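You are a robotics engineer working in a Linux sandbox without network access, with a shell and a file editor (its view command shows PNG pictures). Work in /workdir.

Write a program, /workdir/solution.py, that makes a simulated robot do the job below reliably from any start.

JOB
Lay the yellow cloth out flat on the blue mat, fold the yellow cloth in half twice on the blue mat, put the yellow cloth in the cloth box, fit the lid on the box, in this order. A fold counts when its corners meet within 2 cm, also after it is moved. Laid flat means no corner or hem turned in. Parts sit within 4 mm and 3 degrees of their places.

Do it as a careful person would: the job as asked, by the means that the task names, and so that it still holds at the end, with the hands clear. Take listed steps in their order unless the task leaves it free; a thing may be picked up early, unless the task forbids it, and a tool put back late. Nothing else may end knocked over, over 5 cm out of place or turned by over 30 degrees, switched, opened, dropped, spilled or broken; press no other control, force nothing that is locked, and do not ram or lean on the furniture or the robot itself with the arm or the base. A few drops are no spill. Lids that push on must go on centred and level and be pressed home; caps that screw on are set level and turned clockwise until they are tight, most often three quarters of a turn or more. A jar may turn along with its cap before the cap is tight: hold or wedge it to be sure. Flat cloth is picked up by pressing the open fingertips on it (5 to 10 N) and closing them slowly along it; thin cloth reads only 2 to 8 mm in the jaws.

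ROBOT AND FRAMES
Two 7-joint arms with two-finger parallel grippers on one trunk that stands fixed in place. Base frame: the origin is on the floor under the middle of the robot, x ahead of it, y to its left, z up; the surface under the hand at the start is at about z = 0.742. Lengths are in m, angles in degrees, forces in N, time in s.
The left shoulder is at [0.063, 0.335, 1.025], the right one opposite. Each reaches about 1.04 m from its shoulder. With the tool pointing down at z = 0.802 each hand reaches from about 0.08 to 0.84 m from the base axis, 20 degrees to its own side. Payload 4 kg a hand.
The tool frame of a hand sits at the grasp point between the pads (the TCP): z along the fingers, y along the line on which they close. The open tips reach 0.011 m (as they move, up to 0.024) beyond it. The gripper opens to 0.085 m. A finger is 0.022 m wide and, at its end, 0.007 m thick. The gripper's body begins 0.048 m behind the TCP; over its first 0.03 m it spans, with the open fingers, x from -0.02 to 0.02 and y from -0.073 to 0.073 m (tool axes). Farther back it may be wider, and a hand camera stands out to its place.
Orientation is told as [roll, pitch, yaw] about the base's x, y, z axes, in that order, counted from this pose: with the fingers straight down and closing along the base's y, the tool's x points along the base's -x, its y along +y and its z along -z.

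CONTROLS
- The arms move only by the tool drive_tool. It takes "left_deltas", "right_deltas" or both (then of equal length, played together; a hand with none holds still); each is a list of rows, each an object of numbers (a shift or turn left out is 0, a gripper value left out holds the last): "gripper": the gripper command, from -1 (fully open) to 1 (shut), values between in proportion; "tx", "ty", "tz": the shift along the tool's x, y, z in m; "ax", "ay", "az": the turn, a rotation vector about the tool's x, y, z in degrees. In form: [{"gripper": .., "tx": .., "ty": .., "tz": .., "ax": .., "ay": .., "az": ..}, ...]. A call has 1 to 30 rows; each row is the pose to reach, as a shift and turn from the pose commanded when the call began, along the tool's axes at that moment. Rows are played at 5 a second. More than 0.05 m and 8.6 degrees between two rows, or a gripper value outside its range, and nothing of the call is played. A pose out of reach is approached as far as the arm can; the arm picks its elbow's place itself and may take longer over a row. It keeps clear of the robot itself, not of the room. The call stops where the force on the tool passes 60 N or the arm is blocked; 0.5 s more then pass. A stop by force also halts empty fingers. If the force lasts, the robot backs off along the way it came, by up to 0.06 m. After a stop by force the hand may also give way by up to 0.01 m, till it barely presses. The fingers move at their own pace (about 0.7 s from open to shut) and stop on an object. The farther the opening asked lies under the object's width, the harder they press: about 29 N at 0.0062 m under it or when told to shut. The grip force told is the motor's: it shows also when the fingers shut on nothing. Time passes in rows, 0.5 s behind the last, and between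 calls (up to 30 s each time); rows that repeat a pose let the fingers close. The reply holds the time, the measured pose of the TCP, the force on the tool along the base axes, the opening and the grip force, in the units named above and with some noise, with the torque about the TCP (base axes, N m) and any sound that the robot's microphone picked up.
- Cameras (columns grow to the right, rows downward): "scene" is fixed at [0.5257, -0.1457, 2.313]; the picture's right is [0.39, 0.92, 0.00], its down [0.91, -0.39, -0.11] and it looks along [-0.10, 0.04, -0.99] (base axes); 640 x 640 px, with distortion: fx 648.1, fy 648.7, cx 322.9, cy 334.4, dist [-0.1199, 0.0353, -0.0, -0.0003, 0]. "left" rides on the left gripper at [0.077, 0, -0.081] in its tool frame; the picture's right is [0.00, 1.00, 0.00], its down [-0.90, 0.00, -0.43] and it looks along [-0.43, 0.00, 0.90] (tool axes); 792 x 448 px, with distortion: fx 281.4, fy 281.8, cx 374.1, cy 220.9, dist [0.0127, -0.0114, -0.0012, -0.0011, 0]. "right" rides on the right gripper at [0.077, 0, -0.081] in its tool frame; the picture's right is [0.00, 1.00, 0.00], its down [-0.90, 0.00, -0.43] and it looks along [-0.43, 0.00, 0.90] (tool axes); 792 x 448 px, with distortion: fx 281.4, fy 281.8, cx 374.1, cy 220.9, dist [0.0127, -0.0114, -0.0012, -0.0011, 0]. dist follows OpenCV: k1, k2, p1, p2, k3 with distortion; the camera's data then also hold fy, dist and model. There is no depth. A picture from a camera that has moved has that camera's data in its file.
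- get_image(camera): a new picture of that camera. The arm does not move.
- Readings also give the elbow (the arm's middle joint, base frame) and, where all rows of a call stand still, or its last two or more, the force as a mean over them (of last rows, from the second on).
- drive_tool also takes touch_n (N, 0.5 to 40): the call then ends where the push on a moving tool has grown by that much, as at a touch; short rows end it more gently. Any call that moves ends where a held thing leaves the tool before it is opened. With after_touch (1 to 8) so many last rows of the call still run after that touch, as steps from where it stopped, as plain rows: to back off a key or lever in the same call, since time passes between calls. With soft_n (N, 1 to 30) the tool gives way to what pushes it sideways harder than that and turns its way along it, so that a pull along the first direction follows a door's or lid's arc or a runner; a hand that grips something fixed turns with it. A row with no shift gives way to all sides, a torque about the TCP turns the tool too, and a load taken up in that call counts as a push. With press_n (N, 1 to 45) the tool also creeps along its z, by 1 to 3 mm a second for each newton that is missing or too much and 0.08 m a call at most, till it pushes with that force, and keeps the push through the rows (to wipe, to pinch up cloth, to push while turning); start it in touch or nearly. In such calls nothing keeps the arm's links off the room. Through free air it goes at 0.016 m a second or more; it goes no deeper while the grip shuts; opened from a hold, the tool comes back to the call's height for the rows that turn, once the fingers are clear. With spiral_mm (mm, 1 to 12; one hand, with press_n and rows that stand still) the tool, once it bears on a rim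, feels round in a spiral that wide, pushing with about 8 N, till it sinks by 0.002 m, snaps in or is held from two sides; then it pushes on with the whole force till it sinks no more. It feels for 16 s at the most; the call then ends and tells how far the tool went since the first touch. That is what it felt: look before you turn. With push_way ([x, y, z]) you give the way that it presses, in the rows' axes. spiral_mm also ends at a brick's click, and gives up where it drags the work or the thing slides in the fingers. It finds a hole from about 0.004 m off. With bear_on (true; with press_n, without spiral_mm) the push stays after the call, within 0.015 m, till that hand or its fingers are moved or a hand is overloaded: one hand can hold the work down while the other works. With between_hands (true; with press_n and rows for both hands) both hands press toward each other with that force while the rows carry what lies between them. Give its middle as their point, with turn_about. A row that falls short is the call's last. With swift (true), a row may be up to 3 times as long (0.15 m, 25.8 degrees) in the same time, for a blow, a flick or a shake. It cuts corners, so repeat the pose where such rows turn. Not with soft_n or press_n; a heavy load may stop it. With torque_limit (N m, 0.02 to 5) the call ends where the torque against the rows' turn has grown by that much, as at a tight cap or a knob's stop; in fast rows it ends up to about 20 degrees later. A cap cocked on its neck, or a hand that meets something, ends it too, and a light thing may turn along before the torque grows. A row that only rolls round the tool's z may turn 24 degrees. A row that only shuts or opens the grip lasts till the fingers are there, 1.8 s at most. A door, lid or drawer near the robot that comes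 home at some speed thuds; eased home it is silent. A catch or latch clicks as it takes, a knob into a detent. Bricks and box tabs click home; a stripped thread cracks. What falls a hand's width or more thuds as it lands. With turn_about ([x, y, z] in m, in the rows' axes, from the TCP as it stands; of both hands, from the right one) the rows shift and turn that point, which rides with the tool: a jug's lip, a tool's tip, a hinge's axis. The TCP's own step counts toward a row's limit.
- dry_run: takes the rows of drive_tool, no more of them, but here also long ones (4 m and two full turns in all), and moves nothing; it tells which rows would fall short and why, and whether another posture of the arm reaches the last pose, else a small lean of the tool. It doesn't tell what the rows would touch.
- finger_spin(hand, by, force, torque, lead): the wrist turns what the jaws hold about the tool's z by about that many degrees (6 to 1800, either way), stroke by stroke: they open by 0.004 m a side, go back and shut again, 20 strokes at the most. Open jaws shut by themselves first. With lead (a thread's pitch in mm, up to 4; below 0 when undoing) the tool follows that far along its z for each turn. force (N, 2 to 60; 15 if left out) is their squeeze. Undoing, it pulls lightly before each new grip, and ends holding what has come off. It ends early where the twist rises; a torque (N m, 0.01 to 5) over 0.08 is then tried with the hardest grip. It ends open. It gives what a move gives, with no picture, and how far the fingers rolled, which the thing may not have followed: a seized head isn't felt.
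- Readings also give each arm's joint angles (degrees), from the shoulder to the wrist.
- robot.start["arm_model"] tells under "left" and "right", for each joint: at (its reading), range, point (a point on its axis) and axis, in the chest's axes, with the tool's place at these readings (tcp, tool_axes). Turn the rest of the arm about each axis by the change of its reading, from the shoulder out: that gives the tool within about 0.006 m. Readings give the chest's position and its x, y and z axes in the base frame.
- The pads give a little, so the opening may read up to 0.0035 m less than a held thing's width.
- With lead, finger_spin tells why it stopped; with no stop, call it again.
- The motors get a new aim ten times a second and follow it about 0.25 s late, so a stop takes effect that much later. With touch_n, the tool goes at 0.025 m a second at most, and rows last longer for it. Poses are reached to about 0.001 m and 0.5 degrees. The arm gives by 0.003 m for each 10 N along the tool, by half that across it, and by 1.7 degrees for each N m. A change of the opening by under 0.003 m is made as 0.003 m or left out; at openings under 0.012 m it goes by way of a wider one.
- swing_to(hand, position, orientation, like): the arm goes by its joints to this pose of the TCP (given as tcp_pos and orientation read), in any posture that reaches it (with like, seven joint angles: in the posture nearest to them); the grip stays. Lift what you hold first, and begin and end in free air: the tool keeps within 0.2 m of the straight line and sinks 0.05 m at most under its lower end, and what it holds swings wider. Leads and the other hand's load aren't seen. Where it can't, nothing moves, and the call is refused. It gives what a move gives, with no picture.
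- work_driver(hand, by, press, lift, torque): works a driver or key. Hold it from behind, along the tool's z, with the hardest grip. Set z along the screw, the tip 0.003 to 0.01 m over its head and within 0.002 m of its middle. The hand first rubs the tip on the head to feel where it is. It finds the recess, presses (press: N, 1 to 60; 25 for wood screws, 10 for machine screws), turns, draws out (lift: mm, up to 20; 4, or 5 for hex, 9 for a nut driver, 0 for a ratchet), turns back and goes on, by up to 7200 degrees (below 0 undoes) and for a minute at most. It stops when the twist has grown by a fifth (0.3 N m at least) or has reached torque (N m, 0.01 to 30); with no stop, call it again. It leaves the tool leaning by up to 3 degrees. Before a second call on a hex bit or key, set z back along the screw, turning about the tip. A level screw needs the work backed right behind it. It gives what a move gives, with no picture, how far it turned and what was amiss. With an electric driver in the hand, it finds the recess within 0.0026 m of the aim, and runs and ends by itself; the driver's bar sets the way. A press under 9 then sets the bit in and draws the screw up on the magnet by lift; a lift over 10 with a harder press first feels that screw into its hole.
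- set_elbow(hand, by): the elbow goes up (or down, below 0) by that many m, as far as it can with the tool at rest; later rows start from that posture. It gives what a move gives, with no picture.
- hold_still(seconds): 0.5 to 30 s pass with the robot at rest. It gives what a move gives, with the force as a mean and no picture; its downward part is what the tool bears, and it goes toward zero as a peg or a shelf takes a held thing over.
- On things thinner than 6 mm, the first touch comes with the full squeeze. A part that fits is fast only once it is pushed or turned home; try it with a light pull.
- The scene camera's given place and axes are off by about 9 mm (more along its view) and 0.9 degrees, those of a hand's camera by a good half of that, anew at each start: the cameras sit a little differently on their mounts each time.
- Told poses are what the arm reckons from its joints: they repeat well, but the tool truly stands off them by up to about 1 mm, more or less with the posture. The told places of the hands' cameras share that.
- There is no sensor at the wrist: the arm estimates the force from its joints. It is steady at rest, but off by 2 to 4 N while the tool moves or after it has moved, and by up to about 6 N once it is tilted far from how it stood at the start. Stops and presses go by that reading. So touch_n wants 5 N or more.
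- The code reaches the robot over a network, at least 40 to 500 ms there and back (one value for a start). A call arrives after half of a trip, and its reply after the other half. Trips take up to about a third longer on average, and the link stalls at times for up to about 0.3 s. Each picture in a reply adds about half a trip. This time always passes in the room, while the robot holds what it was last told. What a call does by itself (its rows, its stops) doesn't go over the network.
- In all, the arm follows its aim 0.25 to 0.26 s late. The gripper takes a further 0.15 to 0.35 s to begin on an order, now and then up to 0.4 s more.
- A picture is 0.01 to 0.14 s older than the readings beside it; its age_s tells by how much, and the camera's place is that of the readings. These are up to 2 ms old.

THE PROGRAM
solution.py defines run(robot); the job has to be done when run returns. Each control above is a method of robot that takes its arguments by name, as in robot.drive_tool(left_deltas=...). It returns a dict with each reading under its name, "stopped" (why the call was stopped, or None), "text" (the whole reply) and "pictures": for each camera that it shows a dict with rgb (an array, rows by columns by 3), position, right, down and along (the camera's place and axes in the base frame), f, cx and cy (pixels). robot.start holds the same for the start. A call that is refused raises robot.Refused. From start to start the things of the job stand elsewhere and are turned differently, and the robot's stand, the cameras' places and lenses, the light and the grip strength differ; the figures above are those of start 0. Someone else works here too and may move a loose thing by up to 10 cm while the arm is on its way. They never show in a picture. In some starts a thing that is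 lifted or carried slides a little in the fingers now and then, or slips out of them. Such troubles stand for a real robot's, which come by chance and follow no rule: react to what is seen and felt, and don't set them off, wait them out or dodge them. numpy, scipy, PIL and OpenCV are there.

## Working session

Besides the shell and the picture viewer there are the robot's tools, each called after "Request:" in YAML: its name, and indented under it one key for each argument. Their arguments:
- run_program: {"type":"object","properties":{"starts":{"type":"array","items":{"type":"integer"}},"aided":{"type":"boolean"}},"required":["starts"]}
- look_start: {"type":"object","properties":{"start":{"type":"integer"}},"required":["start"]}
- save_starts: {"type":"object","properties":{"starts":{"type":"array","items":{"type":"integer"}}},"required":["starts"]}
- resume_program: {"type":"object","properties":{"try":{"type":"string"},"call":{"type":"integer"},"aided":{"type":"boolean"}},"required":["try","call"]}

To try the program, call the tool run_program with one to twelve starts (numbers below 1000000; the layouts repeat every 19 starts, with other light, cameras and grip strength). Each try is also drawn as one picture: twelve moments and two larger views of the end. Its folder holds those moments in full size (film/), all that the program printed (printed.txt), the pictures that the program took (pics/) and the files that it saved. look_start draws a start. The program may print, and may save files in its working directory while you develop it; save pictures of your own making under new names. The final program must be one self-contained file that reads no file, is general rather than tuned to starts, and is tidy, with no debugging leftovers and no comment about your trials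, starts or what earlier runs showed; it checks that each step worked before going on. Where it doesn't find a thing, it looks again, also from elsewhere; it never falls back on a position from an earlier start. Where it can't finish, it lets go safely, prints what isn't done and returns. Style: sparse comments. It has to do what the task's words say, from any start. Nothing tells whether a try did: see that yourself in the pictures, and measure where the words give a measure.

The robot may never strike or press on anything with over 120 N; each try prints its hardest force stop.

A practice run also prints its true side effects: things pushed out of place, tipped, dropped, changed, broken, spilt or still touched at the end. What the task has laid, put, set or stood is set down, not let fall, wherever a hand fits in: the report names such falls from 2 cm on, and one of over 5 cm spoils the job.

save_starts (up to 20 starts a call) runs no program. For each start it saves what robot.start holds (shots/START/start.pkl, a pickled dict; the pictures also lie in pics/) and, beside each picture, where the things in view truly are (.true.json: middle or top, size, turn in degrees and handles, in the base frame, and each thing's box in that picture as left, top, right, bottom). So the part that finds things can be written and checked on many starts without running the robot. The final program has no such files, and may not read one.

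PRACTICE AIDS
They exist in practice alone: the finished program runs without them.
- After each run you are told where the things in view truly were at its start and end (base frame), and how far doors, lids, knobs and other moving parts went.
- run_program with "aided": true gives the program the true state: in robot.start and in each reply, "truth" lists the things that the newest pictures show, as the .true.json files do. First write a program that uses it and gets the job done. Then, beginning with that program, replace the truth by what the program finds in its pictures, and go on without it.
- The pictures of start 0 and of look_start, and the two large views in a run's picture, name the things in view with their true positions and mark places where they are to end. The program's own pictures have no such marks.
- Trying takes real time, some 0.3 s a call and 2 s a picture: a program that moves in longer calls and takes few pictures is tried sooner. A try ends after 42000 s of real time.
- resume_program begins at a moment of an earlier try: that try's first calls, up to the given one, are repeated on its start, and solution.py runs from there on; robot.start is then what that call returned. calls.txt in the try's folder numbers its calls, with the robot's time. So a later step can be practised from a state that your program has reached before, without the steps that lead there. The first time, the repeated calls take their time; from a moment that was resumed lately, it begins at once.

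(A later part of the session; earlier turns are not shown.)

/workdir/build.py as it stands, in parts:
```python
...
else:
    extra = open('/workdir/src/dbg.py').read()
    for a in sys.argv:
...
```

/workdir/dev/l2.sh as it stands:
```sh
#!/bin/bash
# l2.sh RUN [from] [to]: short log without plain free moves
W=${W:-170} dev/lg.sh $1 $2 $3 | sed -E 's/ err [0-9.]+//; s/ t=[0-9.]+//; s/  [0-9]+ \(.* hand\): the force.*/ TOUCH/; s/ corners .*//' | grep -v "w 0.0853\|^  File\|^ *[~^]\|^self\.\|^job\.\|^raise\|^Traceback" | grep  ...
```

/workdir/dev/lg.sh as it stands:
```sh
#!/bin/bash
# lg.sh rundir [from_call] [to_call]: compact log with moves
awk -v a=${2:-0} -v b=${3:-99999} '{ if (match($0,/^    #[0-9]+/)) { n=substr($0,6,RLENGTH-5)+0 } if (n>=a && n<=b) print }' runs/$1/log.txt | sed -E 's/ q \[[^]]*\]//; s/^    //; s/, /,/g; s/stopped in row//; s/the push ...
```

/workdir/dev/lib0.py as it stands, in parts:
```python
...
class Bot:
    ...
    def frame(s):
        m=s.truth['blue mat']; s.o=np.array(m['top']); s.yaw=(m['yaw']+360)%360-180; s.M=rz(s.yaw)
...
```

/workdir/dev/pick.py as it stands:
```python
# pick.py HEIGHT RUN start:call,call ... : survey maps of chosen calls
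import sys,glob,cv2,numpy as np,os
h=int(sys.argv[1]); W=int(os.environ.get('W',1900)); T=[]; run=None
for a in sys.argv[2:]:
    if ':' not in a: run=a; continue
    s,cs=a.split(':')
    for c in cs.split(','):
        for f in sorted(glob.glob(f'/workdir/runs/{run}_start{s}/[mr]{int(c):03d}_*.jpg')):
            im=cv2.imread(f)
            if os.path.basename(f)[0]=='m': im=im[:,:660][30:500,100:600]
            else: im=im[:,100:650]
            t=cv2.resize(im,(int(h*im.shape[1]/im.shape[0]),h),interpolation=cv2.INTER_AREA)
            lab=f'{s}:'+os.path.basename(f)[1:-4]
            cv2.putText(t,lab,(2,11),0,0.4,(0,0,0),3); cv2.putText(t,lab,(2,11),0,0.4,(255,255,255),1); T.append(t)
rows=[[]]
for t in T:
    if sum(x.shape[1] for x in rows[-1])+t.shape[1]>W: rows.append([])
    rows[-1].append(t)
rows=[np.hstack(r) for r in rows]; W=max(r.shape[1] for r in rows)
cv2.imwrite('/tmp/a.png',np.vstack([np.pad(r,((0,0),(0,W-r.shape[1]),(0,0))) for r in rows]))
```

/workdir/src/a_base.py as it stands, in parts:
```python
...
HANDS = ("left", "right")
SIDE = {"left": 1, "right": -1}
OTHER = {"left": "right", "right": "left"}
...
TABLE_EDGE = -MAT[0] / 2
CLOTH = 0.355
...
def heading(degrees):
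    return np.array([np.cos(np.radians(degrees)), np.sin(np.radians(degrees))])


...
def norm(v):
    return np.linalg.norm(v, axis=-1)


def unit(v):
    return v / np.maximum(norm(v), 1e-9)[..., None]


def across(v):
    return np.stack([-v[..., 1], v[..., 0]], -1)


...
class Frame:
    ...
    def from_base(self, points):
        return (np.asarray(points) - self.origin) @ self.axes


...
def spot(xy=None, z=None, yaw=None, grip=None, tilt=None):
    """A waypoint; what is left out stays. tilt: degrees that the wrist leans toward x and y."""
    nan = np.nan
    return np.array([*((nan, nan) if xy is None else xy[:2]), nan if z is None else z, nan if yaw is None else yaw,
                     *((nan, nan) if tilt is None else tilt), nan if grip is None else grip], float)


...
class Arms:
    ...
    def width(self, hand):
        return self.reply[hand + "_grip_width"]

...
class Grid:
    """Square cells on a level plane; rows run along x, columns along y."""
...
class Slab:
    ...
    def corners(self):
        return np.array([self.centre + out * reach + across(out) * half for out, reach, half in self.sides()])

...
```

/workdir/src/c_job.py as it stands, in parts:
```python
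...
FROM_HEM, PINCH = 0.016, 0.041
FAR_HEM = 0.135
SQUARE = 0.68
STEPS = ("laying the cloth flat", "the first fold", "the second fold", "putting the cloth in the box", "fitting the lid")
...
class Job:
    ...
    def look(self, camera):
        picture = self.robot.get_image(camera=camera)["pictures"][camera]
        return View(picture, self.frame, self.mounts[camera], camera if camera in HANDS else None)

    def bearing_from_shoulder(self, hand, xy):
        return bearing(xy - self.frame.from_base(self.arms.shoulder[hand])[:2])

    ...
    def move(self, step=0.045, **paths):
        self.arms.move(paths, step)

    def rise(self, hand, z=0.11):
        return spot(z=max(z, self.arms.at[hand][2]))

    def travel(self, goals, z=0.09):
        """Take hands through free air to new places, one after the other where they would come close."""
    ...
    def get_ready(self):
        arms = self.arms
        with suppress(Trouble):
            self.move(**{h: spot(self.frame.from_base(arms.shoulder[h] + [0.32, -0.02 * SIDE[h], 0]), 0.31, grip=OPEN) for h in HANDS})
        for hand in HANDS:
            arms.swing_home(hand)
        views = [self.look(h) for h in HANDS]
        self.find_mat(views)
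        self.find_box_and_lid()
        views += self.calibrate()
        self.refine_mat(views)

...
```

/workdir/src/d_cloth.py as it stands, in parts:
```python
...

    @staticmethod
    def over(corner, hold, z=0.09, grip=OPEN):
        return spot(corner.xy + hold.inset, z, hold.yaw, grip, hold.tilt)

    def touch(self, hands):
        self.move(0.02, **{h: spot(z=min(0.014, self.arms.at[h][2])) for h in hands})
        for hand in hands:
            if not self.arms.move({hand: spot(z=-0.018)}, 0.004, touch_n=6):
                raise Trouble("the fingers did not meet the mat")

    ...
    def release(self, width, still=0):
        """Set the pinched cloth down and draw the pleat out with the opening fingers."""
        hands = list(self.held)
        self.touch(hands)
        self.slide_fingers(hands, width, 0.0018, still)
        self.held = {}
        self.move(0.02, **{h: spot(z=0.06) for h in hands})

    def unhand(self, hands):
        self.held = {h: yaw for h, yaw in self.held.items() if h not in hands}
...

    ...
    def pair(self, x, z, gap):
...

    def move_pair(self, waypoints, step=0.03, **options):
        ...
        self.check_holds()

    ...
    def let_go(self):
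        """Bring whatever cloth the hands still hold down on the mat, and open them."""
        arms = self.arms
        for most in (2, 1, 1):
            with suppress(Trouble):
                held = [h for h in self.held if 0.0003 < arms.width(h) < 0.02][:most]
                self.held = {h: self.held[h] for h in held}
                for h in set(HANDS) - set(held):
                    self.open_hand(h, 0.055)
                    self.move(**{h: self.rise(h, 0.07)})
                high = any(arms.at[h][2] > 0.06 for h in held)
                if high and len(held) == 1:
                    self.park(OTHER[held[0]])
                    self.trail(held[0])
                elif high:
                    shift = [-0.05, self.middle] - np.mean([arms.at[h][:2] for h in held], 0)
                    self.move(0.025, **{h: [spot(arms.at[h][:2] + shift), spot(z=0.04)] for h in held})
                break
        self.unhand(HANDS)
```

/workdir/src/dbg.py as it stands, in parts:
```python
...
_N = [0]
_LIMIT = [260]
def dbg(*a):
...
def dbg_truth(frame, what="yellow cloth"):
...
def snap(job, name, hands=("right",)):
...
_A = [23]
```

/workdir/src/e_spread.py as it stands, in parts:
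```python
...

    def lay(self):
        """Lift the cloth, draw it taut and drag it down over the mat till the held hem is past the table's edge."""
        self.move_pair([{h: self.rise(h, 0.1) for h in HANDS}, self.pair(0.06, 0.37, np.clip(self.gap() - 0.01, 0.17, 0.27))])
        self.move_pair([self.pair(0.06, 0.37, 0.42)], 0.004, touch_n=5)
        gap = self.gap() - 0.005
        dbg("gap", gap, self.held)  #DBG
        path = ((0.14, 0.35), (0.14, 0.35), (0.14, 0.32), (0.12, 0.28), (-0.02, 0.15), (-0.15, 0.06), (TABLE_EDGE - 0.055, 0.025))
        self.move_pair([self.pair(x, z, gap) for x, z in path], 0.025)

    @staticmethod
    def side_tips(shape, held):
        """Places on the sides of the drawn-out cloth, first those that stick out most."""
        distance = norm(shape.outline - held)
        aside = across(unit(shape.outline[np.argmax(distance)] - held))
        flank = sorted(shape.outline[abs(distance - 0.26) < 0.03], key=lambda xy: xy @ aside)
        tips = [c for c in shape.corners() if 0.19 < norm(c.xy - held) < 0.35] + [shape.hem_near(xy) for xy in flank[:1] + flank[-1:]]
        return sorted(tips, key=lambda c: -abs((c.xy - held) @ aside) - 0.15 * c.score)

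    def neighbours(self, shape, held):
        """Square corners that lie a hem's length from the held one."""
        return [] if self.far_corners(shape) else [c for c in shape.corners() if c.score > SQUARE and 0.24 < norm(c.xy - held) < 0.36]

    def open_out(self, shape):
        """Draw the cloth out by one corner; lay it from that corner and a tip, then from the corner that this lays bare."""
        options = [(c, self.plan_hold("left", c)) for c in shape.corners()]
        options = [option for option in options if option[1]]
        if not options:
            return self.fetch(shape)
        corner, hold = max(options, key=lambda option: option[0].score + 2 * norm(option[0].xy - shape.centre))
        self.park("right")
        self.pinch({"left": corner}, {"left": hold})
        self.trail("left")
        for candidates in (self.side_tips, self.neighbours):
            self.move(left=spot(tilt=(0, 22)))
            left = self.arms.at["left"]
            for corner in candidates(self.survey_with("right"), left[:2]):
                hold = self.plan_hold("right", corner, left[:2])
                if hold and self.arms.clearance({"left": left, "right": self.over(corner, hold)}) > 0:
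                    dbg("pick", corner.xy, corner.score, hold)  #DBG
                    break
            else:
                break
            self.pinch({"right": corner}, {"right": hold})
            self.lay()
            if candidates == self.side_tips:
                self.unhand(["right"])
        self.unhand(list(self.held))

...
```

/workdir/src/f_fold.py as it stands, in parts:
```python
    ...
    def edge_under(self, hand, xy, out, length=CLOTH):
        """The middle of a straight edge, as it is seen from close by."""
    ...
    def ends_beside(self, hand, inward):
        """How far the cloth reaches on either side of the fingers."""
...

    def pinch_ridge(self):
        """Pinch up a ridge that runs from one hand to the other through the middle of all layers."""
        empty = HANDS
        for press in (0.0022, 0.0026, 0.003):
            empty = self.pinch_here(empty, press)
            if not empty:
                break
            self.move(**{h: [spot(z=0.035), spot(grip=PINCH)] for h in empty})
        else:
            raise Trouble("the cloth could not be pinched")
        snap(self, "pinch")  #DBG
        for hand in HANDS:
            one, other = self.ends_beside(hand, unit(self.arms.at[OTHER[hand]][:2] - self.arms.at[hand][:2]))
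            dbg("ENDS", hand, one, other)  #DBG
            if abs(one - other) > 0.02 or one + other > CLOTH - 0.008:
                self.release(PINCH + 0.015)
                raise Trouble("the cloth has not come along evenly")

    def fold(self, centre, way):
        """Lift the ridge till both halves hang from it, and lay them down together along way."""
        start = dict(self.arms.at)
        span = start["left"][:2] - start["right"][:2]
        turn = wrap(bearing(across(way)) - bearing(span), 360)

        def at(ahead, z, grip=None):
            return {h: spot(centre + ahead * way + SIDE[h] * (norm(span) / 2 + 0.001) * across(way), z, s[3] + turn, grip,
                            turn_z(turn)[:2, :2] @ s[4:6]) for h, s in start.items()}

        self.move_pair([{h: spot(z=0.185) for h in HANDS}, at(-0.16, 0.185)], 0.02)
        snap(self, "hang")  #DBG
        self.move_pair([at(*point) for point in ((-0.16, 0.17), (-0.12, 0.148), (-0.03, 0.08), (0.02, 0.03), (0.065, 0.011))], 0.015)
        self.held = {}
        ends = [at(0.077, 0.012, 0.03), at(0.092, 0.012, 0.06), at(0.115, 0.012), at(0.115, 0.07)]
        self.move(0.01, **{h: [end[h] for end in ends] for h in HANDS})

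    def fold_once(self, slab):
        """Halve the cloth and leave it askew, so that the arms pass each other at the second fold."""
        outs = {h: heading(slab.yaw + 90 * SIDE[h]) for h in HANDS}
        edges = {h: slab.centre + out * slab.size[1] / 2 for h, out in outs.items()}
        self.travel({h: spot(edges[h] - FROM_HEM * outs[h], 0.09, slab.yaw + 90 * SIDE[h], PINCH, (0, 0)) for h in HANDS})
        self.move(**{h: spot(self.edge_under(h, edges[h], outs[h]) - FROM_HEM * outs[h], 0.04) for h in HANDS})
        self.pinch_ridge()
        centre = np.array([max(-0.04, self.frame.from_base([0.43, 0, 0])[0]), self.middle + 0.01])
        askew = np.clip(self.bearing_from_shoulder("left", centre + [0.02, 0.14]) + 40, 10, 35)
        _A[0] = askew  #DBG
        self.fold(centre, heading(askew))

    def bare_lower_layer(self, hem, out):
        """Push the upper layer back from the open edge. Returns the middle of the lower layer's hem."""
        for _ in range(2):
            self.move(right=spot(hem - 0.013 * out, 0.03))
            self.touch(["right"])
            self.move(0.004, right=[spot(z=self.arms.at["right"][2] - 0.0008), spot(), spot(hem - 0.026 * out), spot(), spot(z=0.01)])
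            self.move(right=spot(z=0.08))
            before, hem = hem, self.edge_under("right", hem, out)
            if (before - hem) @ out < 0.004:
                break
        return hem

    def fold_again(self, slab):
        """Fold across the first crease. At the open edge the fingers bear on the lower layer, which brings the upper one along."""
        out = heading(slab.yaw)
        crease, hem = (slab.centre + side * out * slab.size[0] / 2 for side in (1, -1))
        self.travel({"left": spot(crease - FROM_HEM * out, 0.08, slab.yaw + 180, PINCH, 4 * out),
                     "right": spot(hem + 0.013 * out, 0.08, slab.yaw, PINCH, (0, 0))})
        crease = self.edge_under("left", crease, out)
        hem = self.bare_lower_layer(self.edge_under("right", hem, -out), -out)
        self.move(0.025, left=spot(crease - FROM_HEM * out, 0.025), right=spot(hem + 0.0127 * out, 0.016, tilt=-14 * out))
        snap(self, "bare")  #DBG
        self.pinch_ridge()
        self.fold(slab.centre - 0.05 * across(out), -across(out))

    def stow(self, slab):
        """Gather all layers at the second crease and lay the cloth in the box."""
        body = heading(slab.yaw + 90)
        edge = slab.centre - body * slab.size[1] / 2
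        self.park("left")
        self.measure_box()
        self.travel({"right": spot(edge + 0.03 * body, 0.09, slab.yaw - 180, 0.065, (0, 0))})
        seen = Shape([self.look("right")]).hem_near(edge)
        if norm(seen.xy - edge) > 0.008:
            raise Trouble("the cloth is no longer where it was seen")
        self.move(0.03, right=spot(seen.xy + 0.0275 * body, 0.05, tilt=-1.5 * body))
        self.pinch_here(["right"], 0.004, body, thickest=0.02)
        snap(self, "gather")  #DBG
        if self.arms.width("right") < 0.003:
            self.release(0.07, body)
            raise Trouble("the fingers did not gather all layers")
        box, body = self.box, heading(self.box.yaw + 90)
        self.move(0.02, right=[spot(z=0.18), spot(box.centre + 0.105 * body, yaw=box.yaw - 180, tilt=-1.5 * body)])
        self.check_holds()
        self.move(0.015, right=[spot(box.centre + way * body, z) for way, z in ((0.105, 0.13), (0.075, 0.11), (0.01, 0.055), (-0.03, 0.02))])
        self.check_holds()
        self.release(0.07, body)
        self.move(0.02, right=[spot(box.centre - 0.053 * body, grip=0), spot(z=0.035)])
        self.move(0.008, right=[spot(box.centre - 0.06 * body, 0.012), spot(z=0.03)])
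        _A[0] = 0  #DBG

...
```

```bash
cd /workdir && for s in 0 2 5 8; do echo == $s; awk '/STEP the first/{f=1} f{print} /STEP the second/{if(f)exit}' runs/035_start$s/log.txt | grep -E "^edge|GRIP|ENDS" | tr '\n' ' '; echo; done; python3 dev/folds.py 035 hang | cut -c1-170
```

```text
== 0
edge left [0.001, 0.182, -0.178] edge right [-0.003, 0.178, -0.174] GRIP 0 l:1.9/29 r:1.9/28 ENDS left 0.165 0.168 ENDS right 0.162 0.159 
== 2
edge left [0.0004, 0.1797, -0.1791] edge right [-0.0016, 0.1796, -0.1743] GRIP 0 l:2.1/33 r:2.1/33 ENDS left 0.163 0.163 ENDS right 0.16 0.163 
== 5
edge left [-0.0003, 0.1797, -0.1769] edge right [-0.0009, 0.1817, -0.1749] GRIP 0 l:2.1/26 r:2.1/26 ENDS left 0.162 0.162 ENDS right 0.161 0.163 
== 8
edge left [-0.002, 0.1738, -0.1808] edge right [-0.001, 0.1783, -0.1773] GRIP 0 l:2.1/18 r:2.1/21 ENDS left 0.163 0.159 ENDS right 0.161 0.169 
0 first  [206] 358x354@0 (135 212 1) (124 -129 1) (-219 -132 7) (-220 210 1) top 0.007 gaps []
       -- 220 hang (-186 229 23) (-198 -112 35) (-207 -120 24) (-186 228 23) top 199 1.9/29 1.9/29
    -> [225] 181x357@11 (-98 235 1) (-94 -108 4) (-112 -116 8) (-106 232 1) top 0.015 gaps [8,20]
0 second
       -- 253 hang (0 138 1) (15 89 9) (-88 150 14) (-86 180 14) top 199 1.9/29 1.1/29
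2 first  [101] 358x355@2 (145 214 1) (129 -127 1) (-211 -133 1) (-209 213 8) top 0.012 gaps []
       -- 115 hang (-159 240 22) (-189 -100 37) (-195 -109 22) (-200 230 25) top 199 2.1/33 2.1/33
    -> [120] 180x358@22 (-100 244 1) (-92 -101 6) (-110 -108 11) (-108 238 9) top 0.015 gaps [12,20]
2 second
       -- 148 hang (-26 144 1) (6 111 11) (-89 160 23) (-94 191 28) top 198 1.6/30 2.1/33
    -> [153] 207x205@18 (-45 141 1) (-3 103 9) (-98 96 1) (-101 100 8) top 0.027 gaps [9,57,69,70,95,99]
5 first  [96] 358x355@-1 (133 219 1) (134 -136 4) (-223 -131 5) (-221 219 3) top 0.005 gaps []
       -- 110 hang (-162 240 23) (-160 -113 24) (-183 -113 21) (-185 236 25) top 200 2.1/26 2.1/26
    -> [115] 182x359@25 (-100 241 1) (-106 -114 1) (-108 -113 6) (-103 240 3) top 0.012 gaps [3,5]
5 second
       -- 143 hang (-97 174 20) (-92 168 20) (-93 141 29) (-92 186 28) top 203 1.5/26 3.3/26
    -> [148] 180x182@26 (-99 107 3) (-91 103 1) (-97 90 1) (-97 104 5) top 0.021 gaps [4,7,8,14,14,17]
8 first  [144] 357x356@3 (-215 -147 2) (128 -138 28) (144 205 1) (-206 204 1) top 0.028 gaps []
       -- 158 hang (-165 -123 21) (-136 -115 31) (-160 235 24) (-158 230 26) top 199 2.1/17 2.1/21
    -> [163] 184x360@20 (-94 -122 2) (-92 -118 1) (-83 237 4) (-87 232 3) top 0.015 gaps [5,7]
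8 second
       -- 192 hang (-64 133 13) (-72 156 21) (-83 166 19) (-83 162 40) top 199 2.1/21 3.5/21
    -> [198] 186x181@17 (-66 100 1) (-73 97 4) (-85 97 6) (-83 83 3) top 0.020 gaps [8,11,15,17,20,25]
    -> [220] 184x184@-2 (-104 -240 5) (-115 -244 9) (-122 -245 11) (-107 -257 10) top 0.035 gaps [7,11,15,17,18,19]
```

```bash
cd /workdir && ls runs/035_start5/*gather* runs/035_start8/*gather* runs/035_start8/*boxed*; python3 dev/pick.py 380 035 5:148,163,164,165,175 8:198,210,211,212,213,220,221; dev/l2.sh 035_start5 157 170 | cut -c1-120
```

```text
runs/035_start5/r159_gather_r.jpg
runs/035_start8/m220_boxed.jpg
runs/035_start8/r209_gather_r.jpg
runs/035_start8/r221_boxed_r.jpg
#157 r [0.0034,-0.0226,0.0017] yaw -155 F [0.8,-0.9,9.0] w 0.0081 9.7 
#158 r [0.0005,-0.0223,0.0141] yaw -155 F [-0.3,0.4,0.2] w 0.0027 26.0 
GRIP 0 r:2.7/26
-- 159 gather (-102 102 3) (-96 101 2) (-100 87 1) (-100 95 5) top 57 gaps [6,7,8,9,14,15]
#160 r [0.0005,-0.0222,0.0133] yaw -155 F [-0.4,0.3,0.0] w 0.0027 26.2 
#161 r [0.001,-0.0218,0.003] yaw -155 F [-0.1,0.5,1.1] w 0.0027 25.6 TOUCH
#162 r [0.0153,-0.0532,-0.007] yaw -155 F [-1.6,0.8,1.9] w 0.0705 0.6 
TROUBLE the fingers did not gather all layers
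#164 l [-0.101,0.4309,0.2994] yaw 30 F [2.6,0.1,1.5] w 0.0837 0.0 
#165 l [-0.1001,0.4301,0.3008] yaw 30 F [2.4,0.0,1.2] w 0.0837 0.1 
#168 l [-0.1002,0.4302,0.3006] yaw 30 F [2.4,0.0,1.2] w 0.0837 0.0 
#169 r [-0.0462,-0.3454,0.2698] yaw -9 F [-0.4,1.5,-1.0] w 0.0843 0.0 
measure box [-0.0468,-0.3457] -0.1381 [0.2508,0.2508]
  TRUE cloth box [-0.0464,-0.3445,0.022] yaw 0.1 tilt 0
[171] boxed cover 0.221 rect 0.179x0.171 yaw 27 misfit 0.031
  TRUE cloth [[-0.136,0.052,0.003],[-0.129,0.052,0.001],[-0.127,0.038,0.001],[-0.13,0.044,0.005]] open 0.24 top 0.042 ga
-- 172 boxed (-103 104 3) (-96 101 1) (-100 87 1) (-100 94 5) top 42 gaps [7,8,8,10,14,17]
```

View /tmp/a.png

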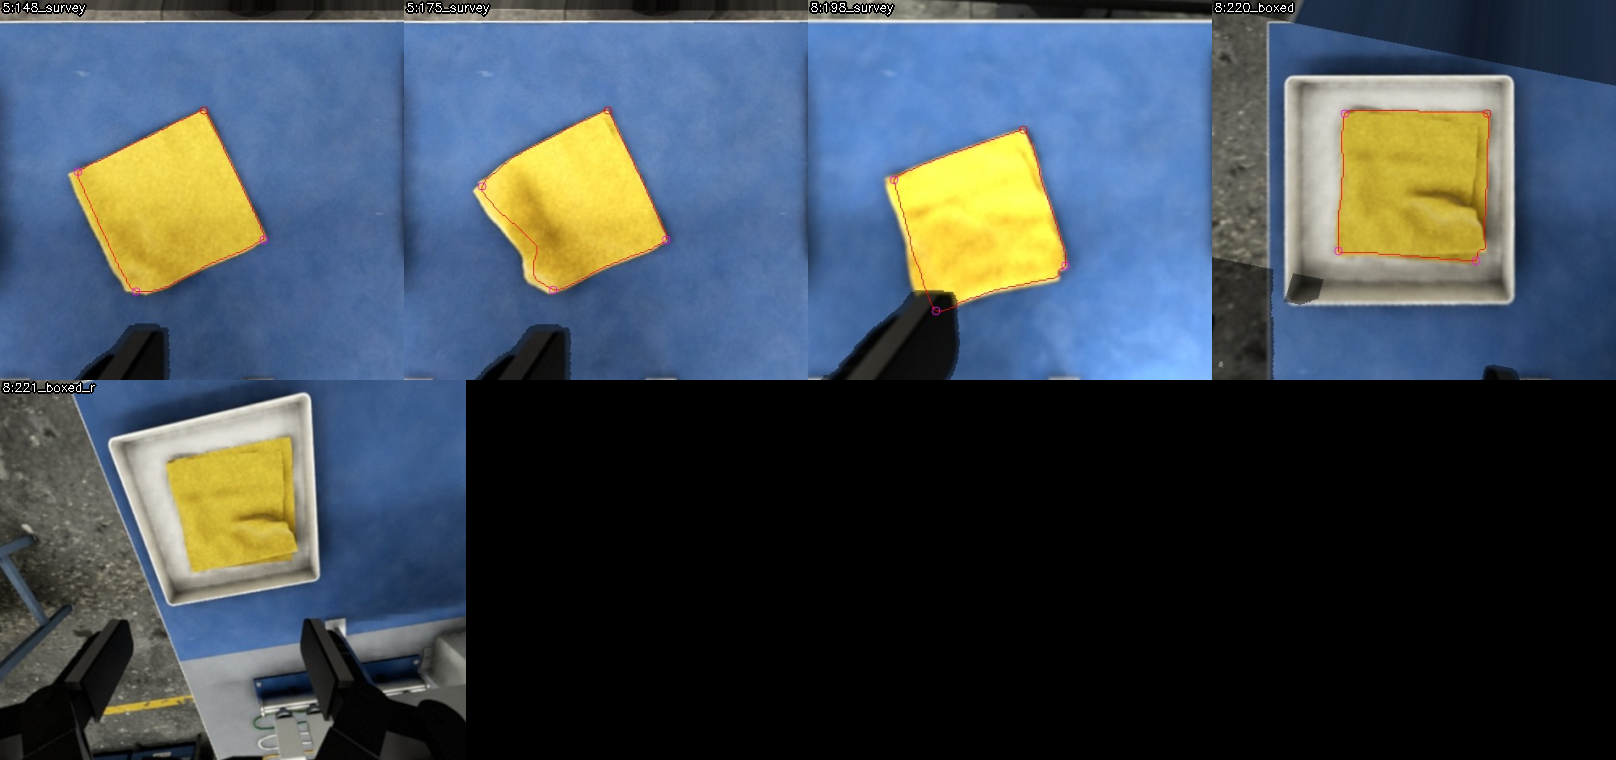

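```bash
cd /workdir && grep -E "#(6[4-9]|7[0-2]) |TROUBLE|^pick" runs/035_start8/log.txt | cut -c1-330; grep -h "TROUBLE" runs/035_start*/log.txt | cut -c1-90 | sort | uniq -c
```

```text
pick [-0.1735, -0.01] 0.5706 Hold(yaw=np.float64(-119.0129693394335), tilt=array([-0., -0.]), inset=array([0.02883972, 0.00826259]), carry=np.float64(-92.82903052788744), cost=np.float64(1.697418316732464))
    #64 t=104.3 r [-0.1467, -0.0147, 0.0135] err 0.0009 yaw -119 F [0.1, -0.0, 2.4] w 0.0413 0.0 q [41, 39, -18, 112, 22, 33, -10] 
    #65 t=106.2 r [-0.1465, -0.0142, -0.001] err 0.0170 yaw -119 F [1.0, -0.5, 3.3] w 0.0413 0.0 q [42, 41, -17, 112, 22, 31, -11] stopped in row 6 (right hand): the force on the tool changed by as much as was asked; the commanded pose now l
    #66 t=114.2 r [-0.1467, -0.0127, 0.0007] err 0.0027 yaw -119 F [-0.7, 0.1, 6.6] w 0.0024 6.9 q [42, 40, -17, 112, 22, 31, -11] 
    #67 t=116.3 r [-0.1467, -0.0144, 0.0147] err 0.0005 yaw -119 F [-0.1, 0.0, 0.8] w 0.0024 7.0 q [42, 39, -18, 112, 22, 33, -10] 
    #68 t=120.0 r [-0.1466, -0.015, 0.0148] err 0.0009 yaw -119 F [1.2, -0.1, -0.1] w 0.0021 20.5 q [42, 38, -18, 112, 22, 33, -10] 
    #69 t=123.9 l [0.0589, 0.1754, 0.3706] err 0.0017 yaw 45 F [-1.7, -0.9, 0.7] w 0.0007 21.1 q [-15, 28, -58, 65, 24, 99, 96] 
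    #69 t=123.9 r [0.0572, -0.0943, 0.3706] err 0.0031 yaw -93 F [0.1, 0.1, 1.0] w 0.0021 21.1 q [18, 32, -29, 49, 16, 101, 50] 
    #70 t=127.6 l [0.0596, 0.2362, 0.3697] err 0.0154 yaw 45 F [-1.3, -2.1, 1.0] w 0.0 17.3 q [-25, 26, -58, 68, 22, 97, 104] stopped in row 16 (left hand): the held thing left the tool; the commanded pose is now the measured one
    #70 t=127.6 r [0.0598, -0.1531, 0.37] err 0.0154 yaw -93 F [0.2, 0.6, 1.7] w 0.0021 20.7 q [10, 29, -29, 55, 14, 99, 57] stopped in row 16 (left hand): the held thing left the tool; the commanded pose is now the measured one
TROUBLE stopped in row 16 (left hand): the held thing left the tool; the commanded pose is now the measured one
    #71 t=129.2 l [0.0595, 0.2364, 0.3697] err 0.0001 yaw 45 F [-1.3, -2.4, 1.0] w 0.0549 0.0 q [-25, 26, -58, 68, 22, 97, 104] 
    #72 t=130.2 l [0.0595, 0.2364, 0.3697] err 0.0001 yaw 45 F [-1.2, -2.5, 1.0] w 0.0549 0.1 q [-25, 26, -58, 68, 22, 97, 104] 
pick [0.0125, -0.048] 0.3718 Hold(yaw=np.float64(-101.41173650406591), tilt=array([-0., -0.]), inset=array([-0.01659663,  0.02499104]), carry=np.float64(-111.03909183659528), cost=np.float64(23.66254693855244))
      1 TROUBLE stopped in row 16 (left hand): the held thing left the tool; the commanded pose is
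      1 TROUBLE the cloth is no longer where it was seen
     10 TROUBLE the cloth is not in sight
      1 TROUBLE the fingers did not gather all layers
```

```bash
cd /workdir && cp -r src dev/src_v3 && python3 - <<'EOF'
import re
def sub(path, old, new):
    s = open(path).read(); assert s.count(old) == 1, (path, old[:50], s.count(old)); open(path, 'w').write(s.replace(old, new))
def cut(path, a, b, new):
    s = open(path).read(); i = s.index(a); j = s.index(b, i); open(path, 'w').write(s[:i] + new + s[j:])
open('dev/ed.py', 'w').write('''def sub(path, old, new):
    s = open(path).read(); assert s.count(old) == 1, (path, old[:50], s.count(old)); open(path, 'w').write(s.replace(old, new))
def cut(path, a, b, new):
    s = open(path).read(); i = s.index(a); j = s.index(b, i) if b else len(s); open(path, 'w').write(s[:i] + new + s[j:])
A, B, C, D, E, F, G, Z = ('/workdir/src/' + n + '.py' for n in 'a_base b_shape c_job d_cloth e_spread f_fold g_lid z_run'.split())
''')
E='src/e_spread.py'; D='src/d_cloth.py'; F='src/f_fold.py'
cut(E, '    def lay(self):', '    @staticmethod\n    def side_tips', '''    def lay(self):
        """Lift the cloth, draw it taut and drag it down over the mat. Returns whether it has come down as a whole sheet.

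        Such a sheet is drawn on till the held hem is past the table's edge, where its pleat can drop out."""
        self.move_pair([{h: self.rise(h, 0.1) for h in HANDS}, self.pair(0.06, 0.37, np.clip(self.gap() - 0.01, 0.17, 0.27))])
        self.move_pair([self.pair(0.06, 0.37, 0.42)], 0.004, touch_n=5)
        gap = self.gap() - 0.005
        dbg("gap", gap, self.held); _A[0] = 0; snap(self, "taut")  #DBG
        self.move_pair([self.pair(x, z, gap) for x, z in [(0.14, 0.37)] * 4 + [(0.125, 0.35), (-0.17, 0.13)]], 0.025)
        band = Grid((0, self.middle - 0.14), (0.04, self.middle + 0.14), 0.004)
        share = band.share([self.look(h) for h in HANDS], is_yellow)
        whole = np.nansum(share) > 0.95 * max(np.isfinite(share).sum(), share.size / 3)
        dbg("WHOLE", whole, "%.2f %.2f" % (np.nanmean(share), np.isfinite(share).mean())); dbg_truth(self.frame)  #DBG
        self.move_pair([self.pair(TABLE_EDGE + (-0.035 if whole else 0.06), 0.025, gap)], 0.025)
        return whole

''')
cut(E, '    def neighbours', '    def open_out', '''    @staticmethod
    def neighbours(shape, held):
        """Square corners that lie a hem's length from the held one."""
        return [c for c in shape.corners() if c.score > SQUARE and 0.22 < norm(c.xy - held) < 0.35]

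''')
sub(E, '''            self.lay()
            if candidates == self.side_tips:
                self.unhand(["right"])
''', '''            if self.lay():
                break
            self.unhand(["right"])
''')
sub(D, 'high = any(arms.at[h][2] > 0.06 for h in held)', 'astray = any(arms.at[h][2] > 0.06 or arms.at[h][0] < TABLE_EDGE + 0.045 for h in held)')
sub(D, 'if high and len(held) == 1', 'if astray and len(held) == 1')
sub(D, 'elif high:', 'elif astray:')
sub(F, '''    def pinch_ridge(self):
        """Pinch up a ridge that runs from one hand to the other through the middle of all layers."""''',
'''    def pinch_ridge(self, thinnest=0):
        """Pinch up a ridge from one hand to the other. Returns whether it runs through the middle of all layers.

        If not, it is smoothed out again. thinnest: the least that the right hand has to hold."""''')
cut(F, '        for hand in HANDS:\n            one, other', '    def fold(', '''        ends = np.array([self.ends_beside(h, unit(self.arms.at[OTHER[h]][:2] - self.arms.at[h][:2])) for h in HANDS])
        dbg("ENDS", ends)  #DBG
        if np.ptp(ends, axis=1).max() < 0.02 and ends.sum(1).max() < CLOTH - 0.008 and self.arms.width("right") > thinnest:
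            return True
        dbg("TROUBLE uneven")  #DBG
        self.release(PINCH + 0.015)
        return False

''')
sub(F, 'def fold(self, centre, way):', 'def fold(self, centre, way, slack=0):')
sub(F, '(norm(span) / 2 + 0.001)', '(norm(span) + slack + 0.002) / 2')
cut(F, '    def fold_once', '    def stow', '''    def fold_once(self, slab):
        """Halve the cloth, its lower layer a little proud. It is left askew, so that the arms pass each other at the second fold."""
        outs = {h: heading(slab.yaw + 90 * SIDE[h]) for h in HANDS}
        edges = {h: slab.centre + out * slab.size[1] / 2 for h, out in outs.items()}
        self.travel({h: spot(edges[h] - FROM_HEM * outs[h], 0.09, slab.yaw + 90 * SIDE[h], PINCH, (0, 0)) for h in HANDS})
        self.move(**{h: spot(self.edge_under(h, edges[h], outs[h]) - FROM_HEM * outs[h] - PROUD / 2 * heading(slab.yaw), 0.04) for h in HANDS})
        if self.pinch_ridge():
            centre = np.array([max(-0.04, self.frame.from_base([0.43, 0, 0])[0]), self.middle + 0.01])
            askew = np.clip(self.bearing_from_shoulder("left", centre + [0.02, 0.14]) + 40, 10, 35)
            _A[0] = askew  #DBG
            self.fold(centre, heading(askew))

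    def bare_lower_layer(self, hem, inward):
        """Push the upper layer back from the open edge."""
        self.move(right=spot(hem + 0.013 * inward, 0.03, grip=PINCH, tilt=(0, 0)))
        self.touch(["right"])
        self.move(0.004, right=[spot(z=self.arms.at["right"][2] - 0.0008), spot(), spot(hem + 0.026 * inward), spot(), spot(z=0.01)])

    def fold_again(self, slab):
        """Fold across the first crease. At the open edge the fingers bear on the lower layer, which brings the upper one along."""
        out = heading(slab.yaw)
        crease, hem = (slab.centre + side * out * slab.size[0] / 2 for side in (1, -1))
        for attempt in range(4):
            if attempt:
                self.bare_lower_layer(hem, out)
            self.travel({"left": spot(crease - FROM_HEM * out, 0.08, slab.yaw + 180, PINCH, 4 * out),
                         "right": spot(hem + 0.013 * out, 0.08, slab.yaw, PINCH, (0, 0))})
            crease, hem = self.edge_under("left", crease, out), self.edge_under("right", hem, -out)
            self.move(0.025, left=spot(crease - FROM_HEM * out, 0.025), right=spot(hem + 0.0127 * out, 0.016, tilt=-14 * out))
            snap(self, "bare")  #DBG
            if self.pinch_ridge(FOUR_LAYERS):
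                self.fold(slab.centre - 0.05 * across(out), -across(out), 0.006 * attempt)
                return

''')
sub(F, 'if self.arms.width("right") < 0.003:', 'if self.arms.width("right") < FOUR_LAYERS:')
sub('src/c_job.py', 'FAR_HEM = 0.135\n', 'PROUD = 0.006\nFOUR_LAYERS = 0.0025\nFAR_HEM = 0.135\n')
sub('src/dbg.py', '_LIMIT = [260]', '_LIMIT = [300]')
EOF
python3 build.py && python3 dev/mock.py 2>&1 | tail -3
```

```text
1469 lines
f2 ok 14
stow ok 18
w ok 7
```

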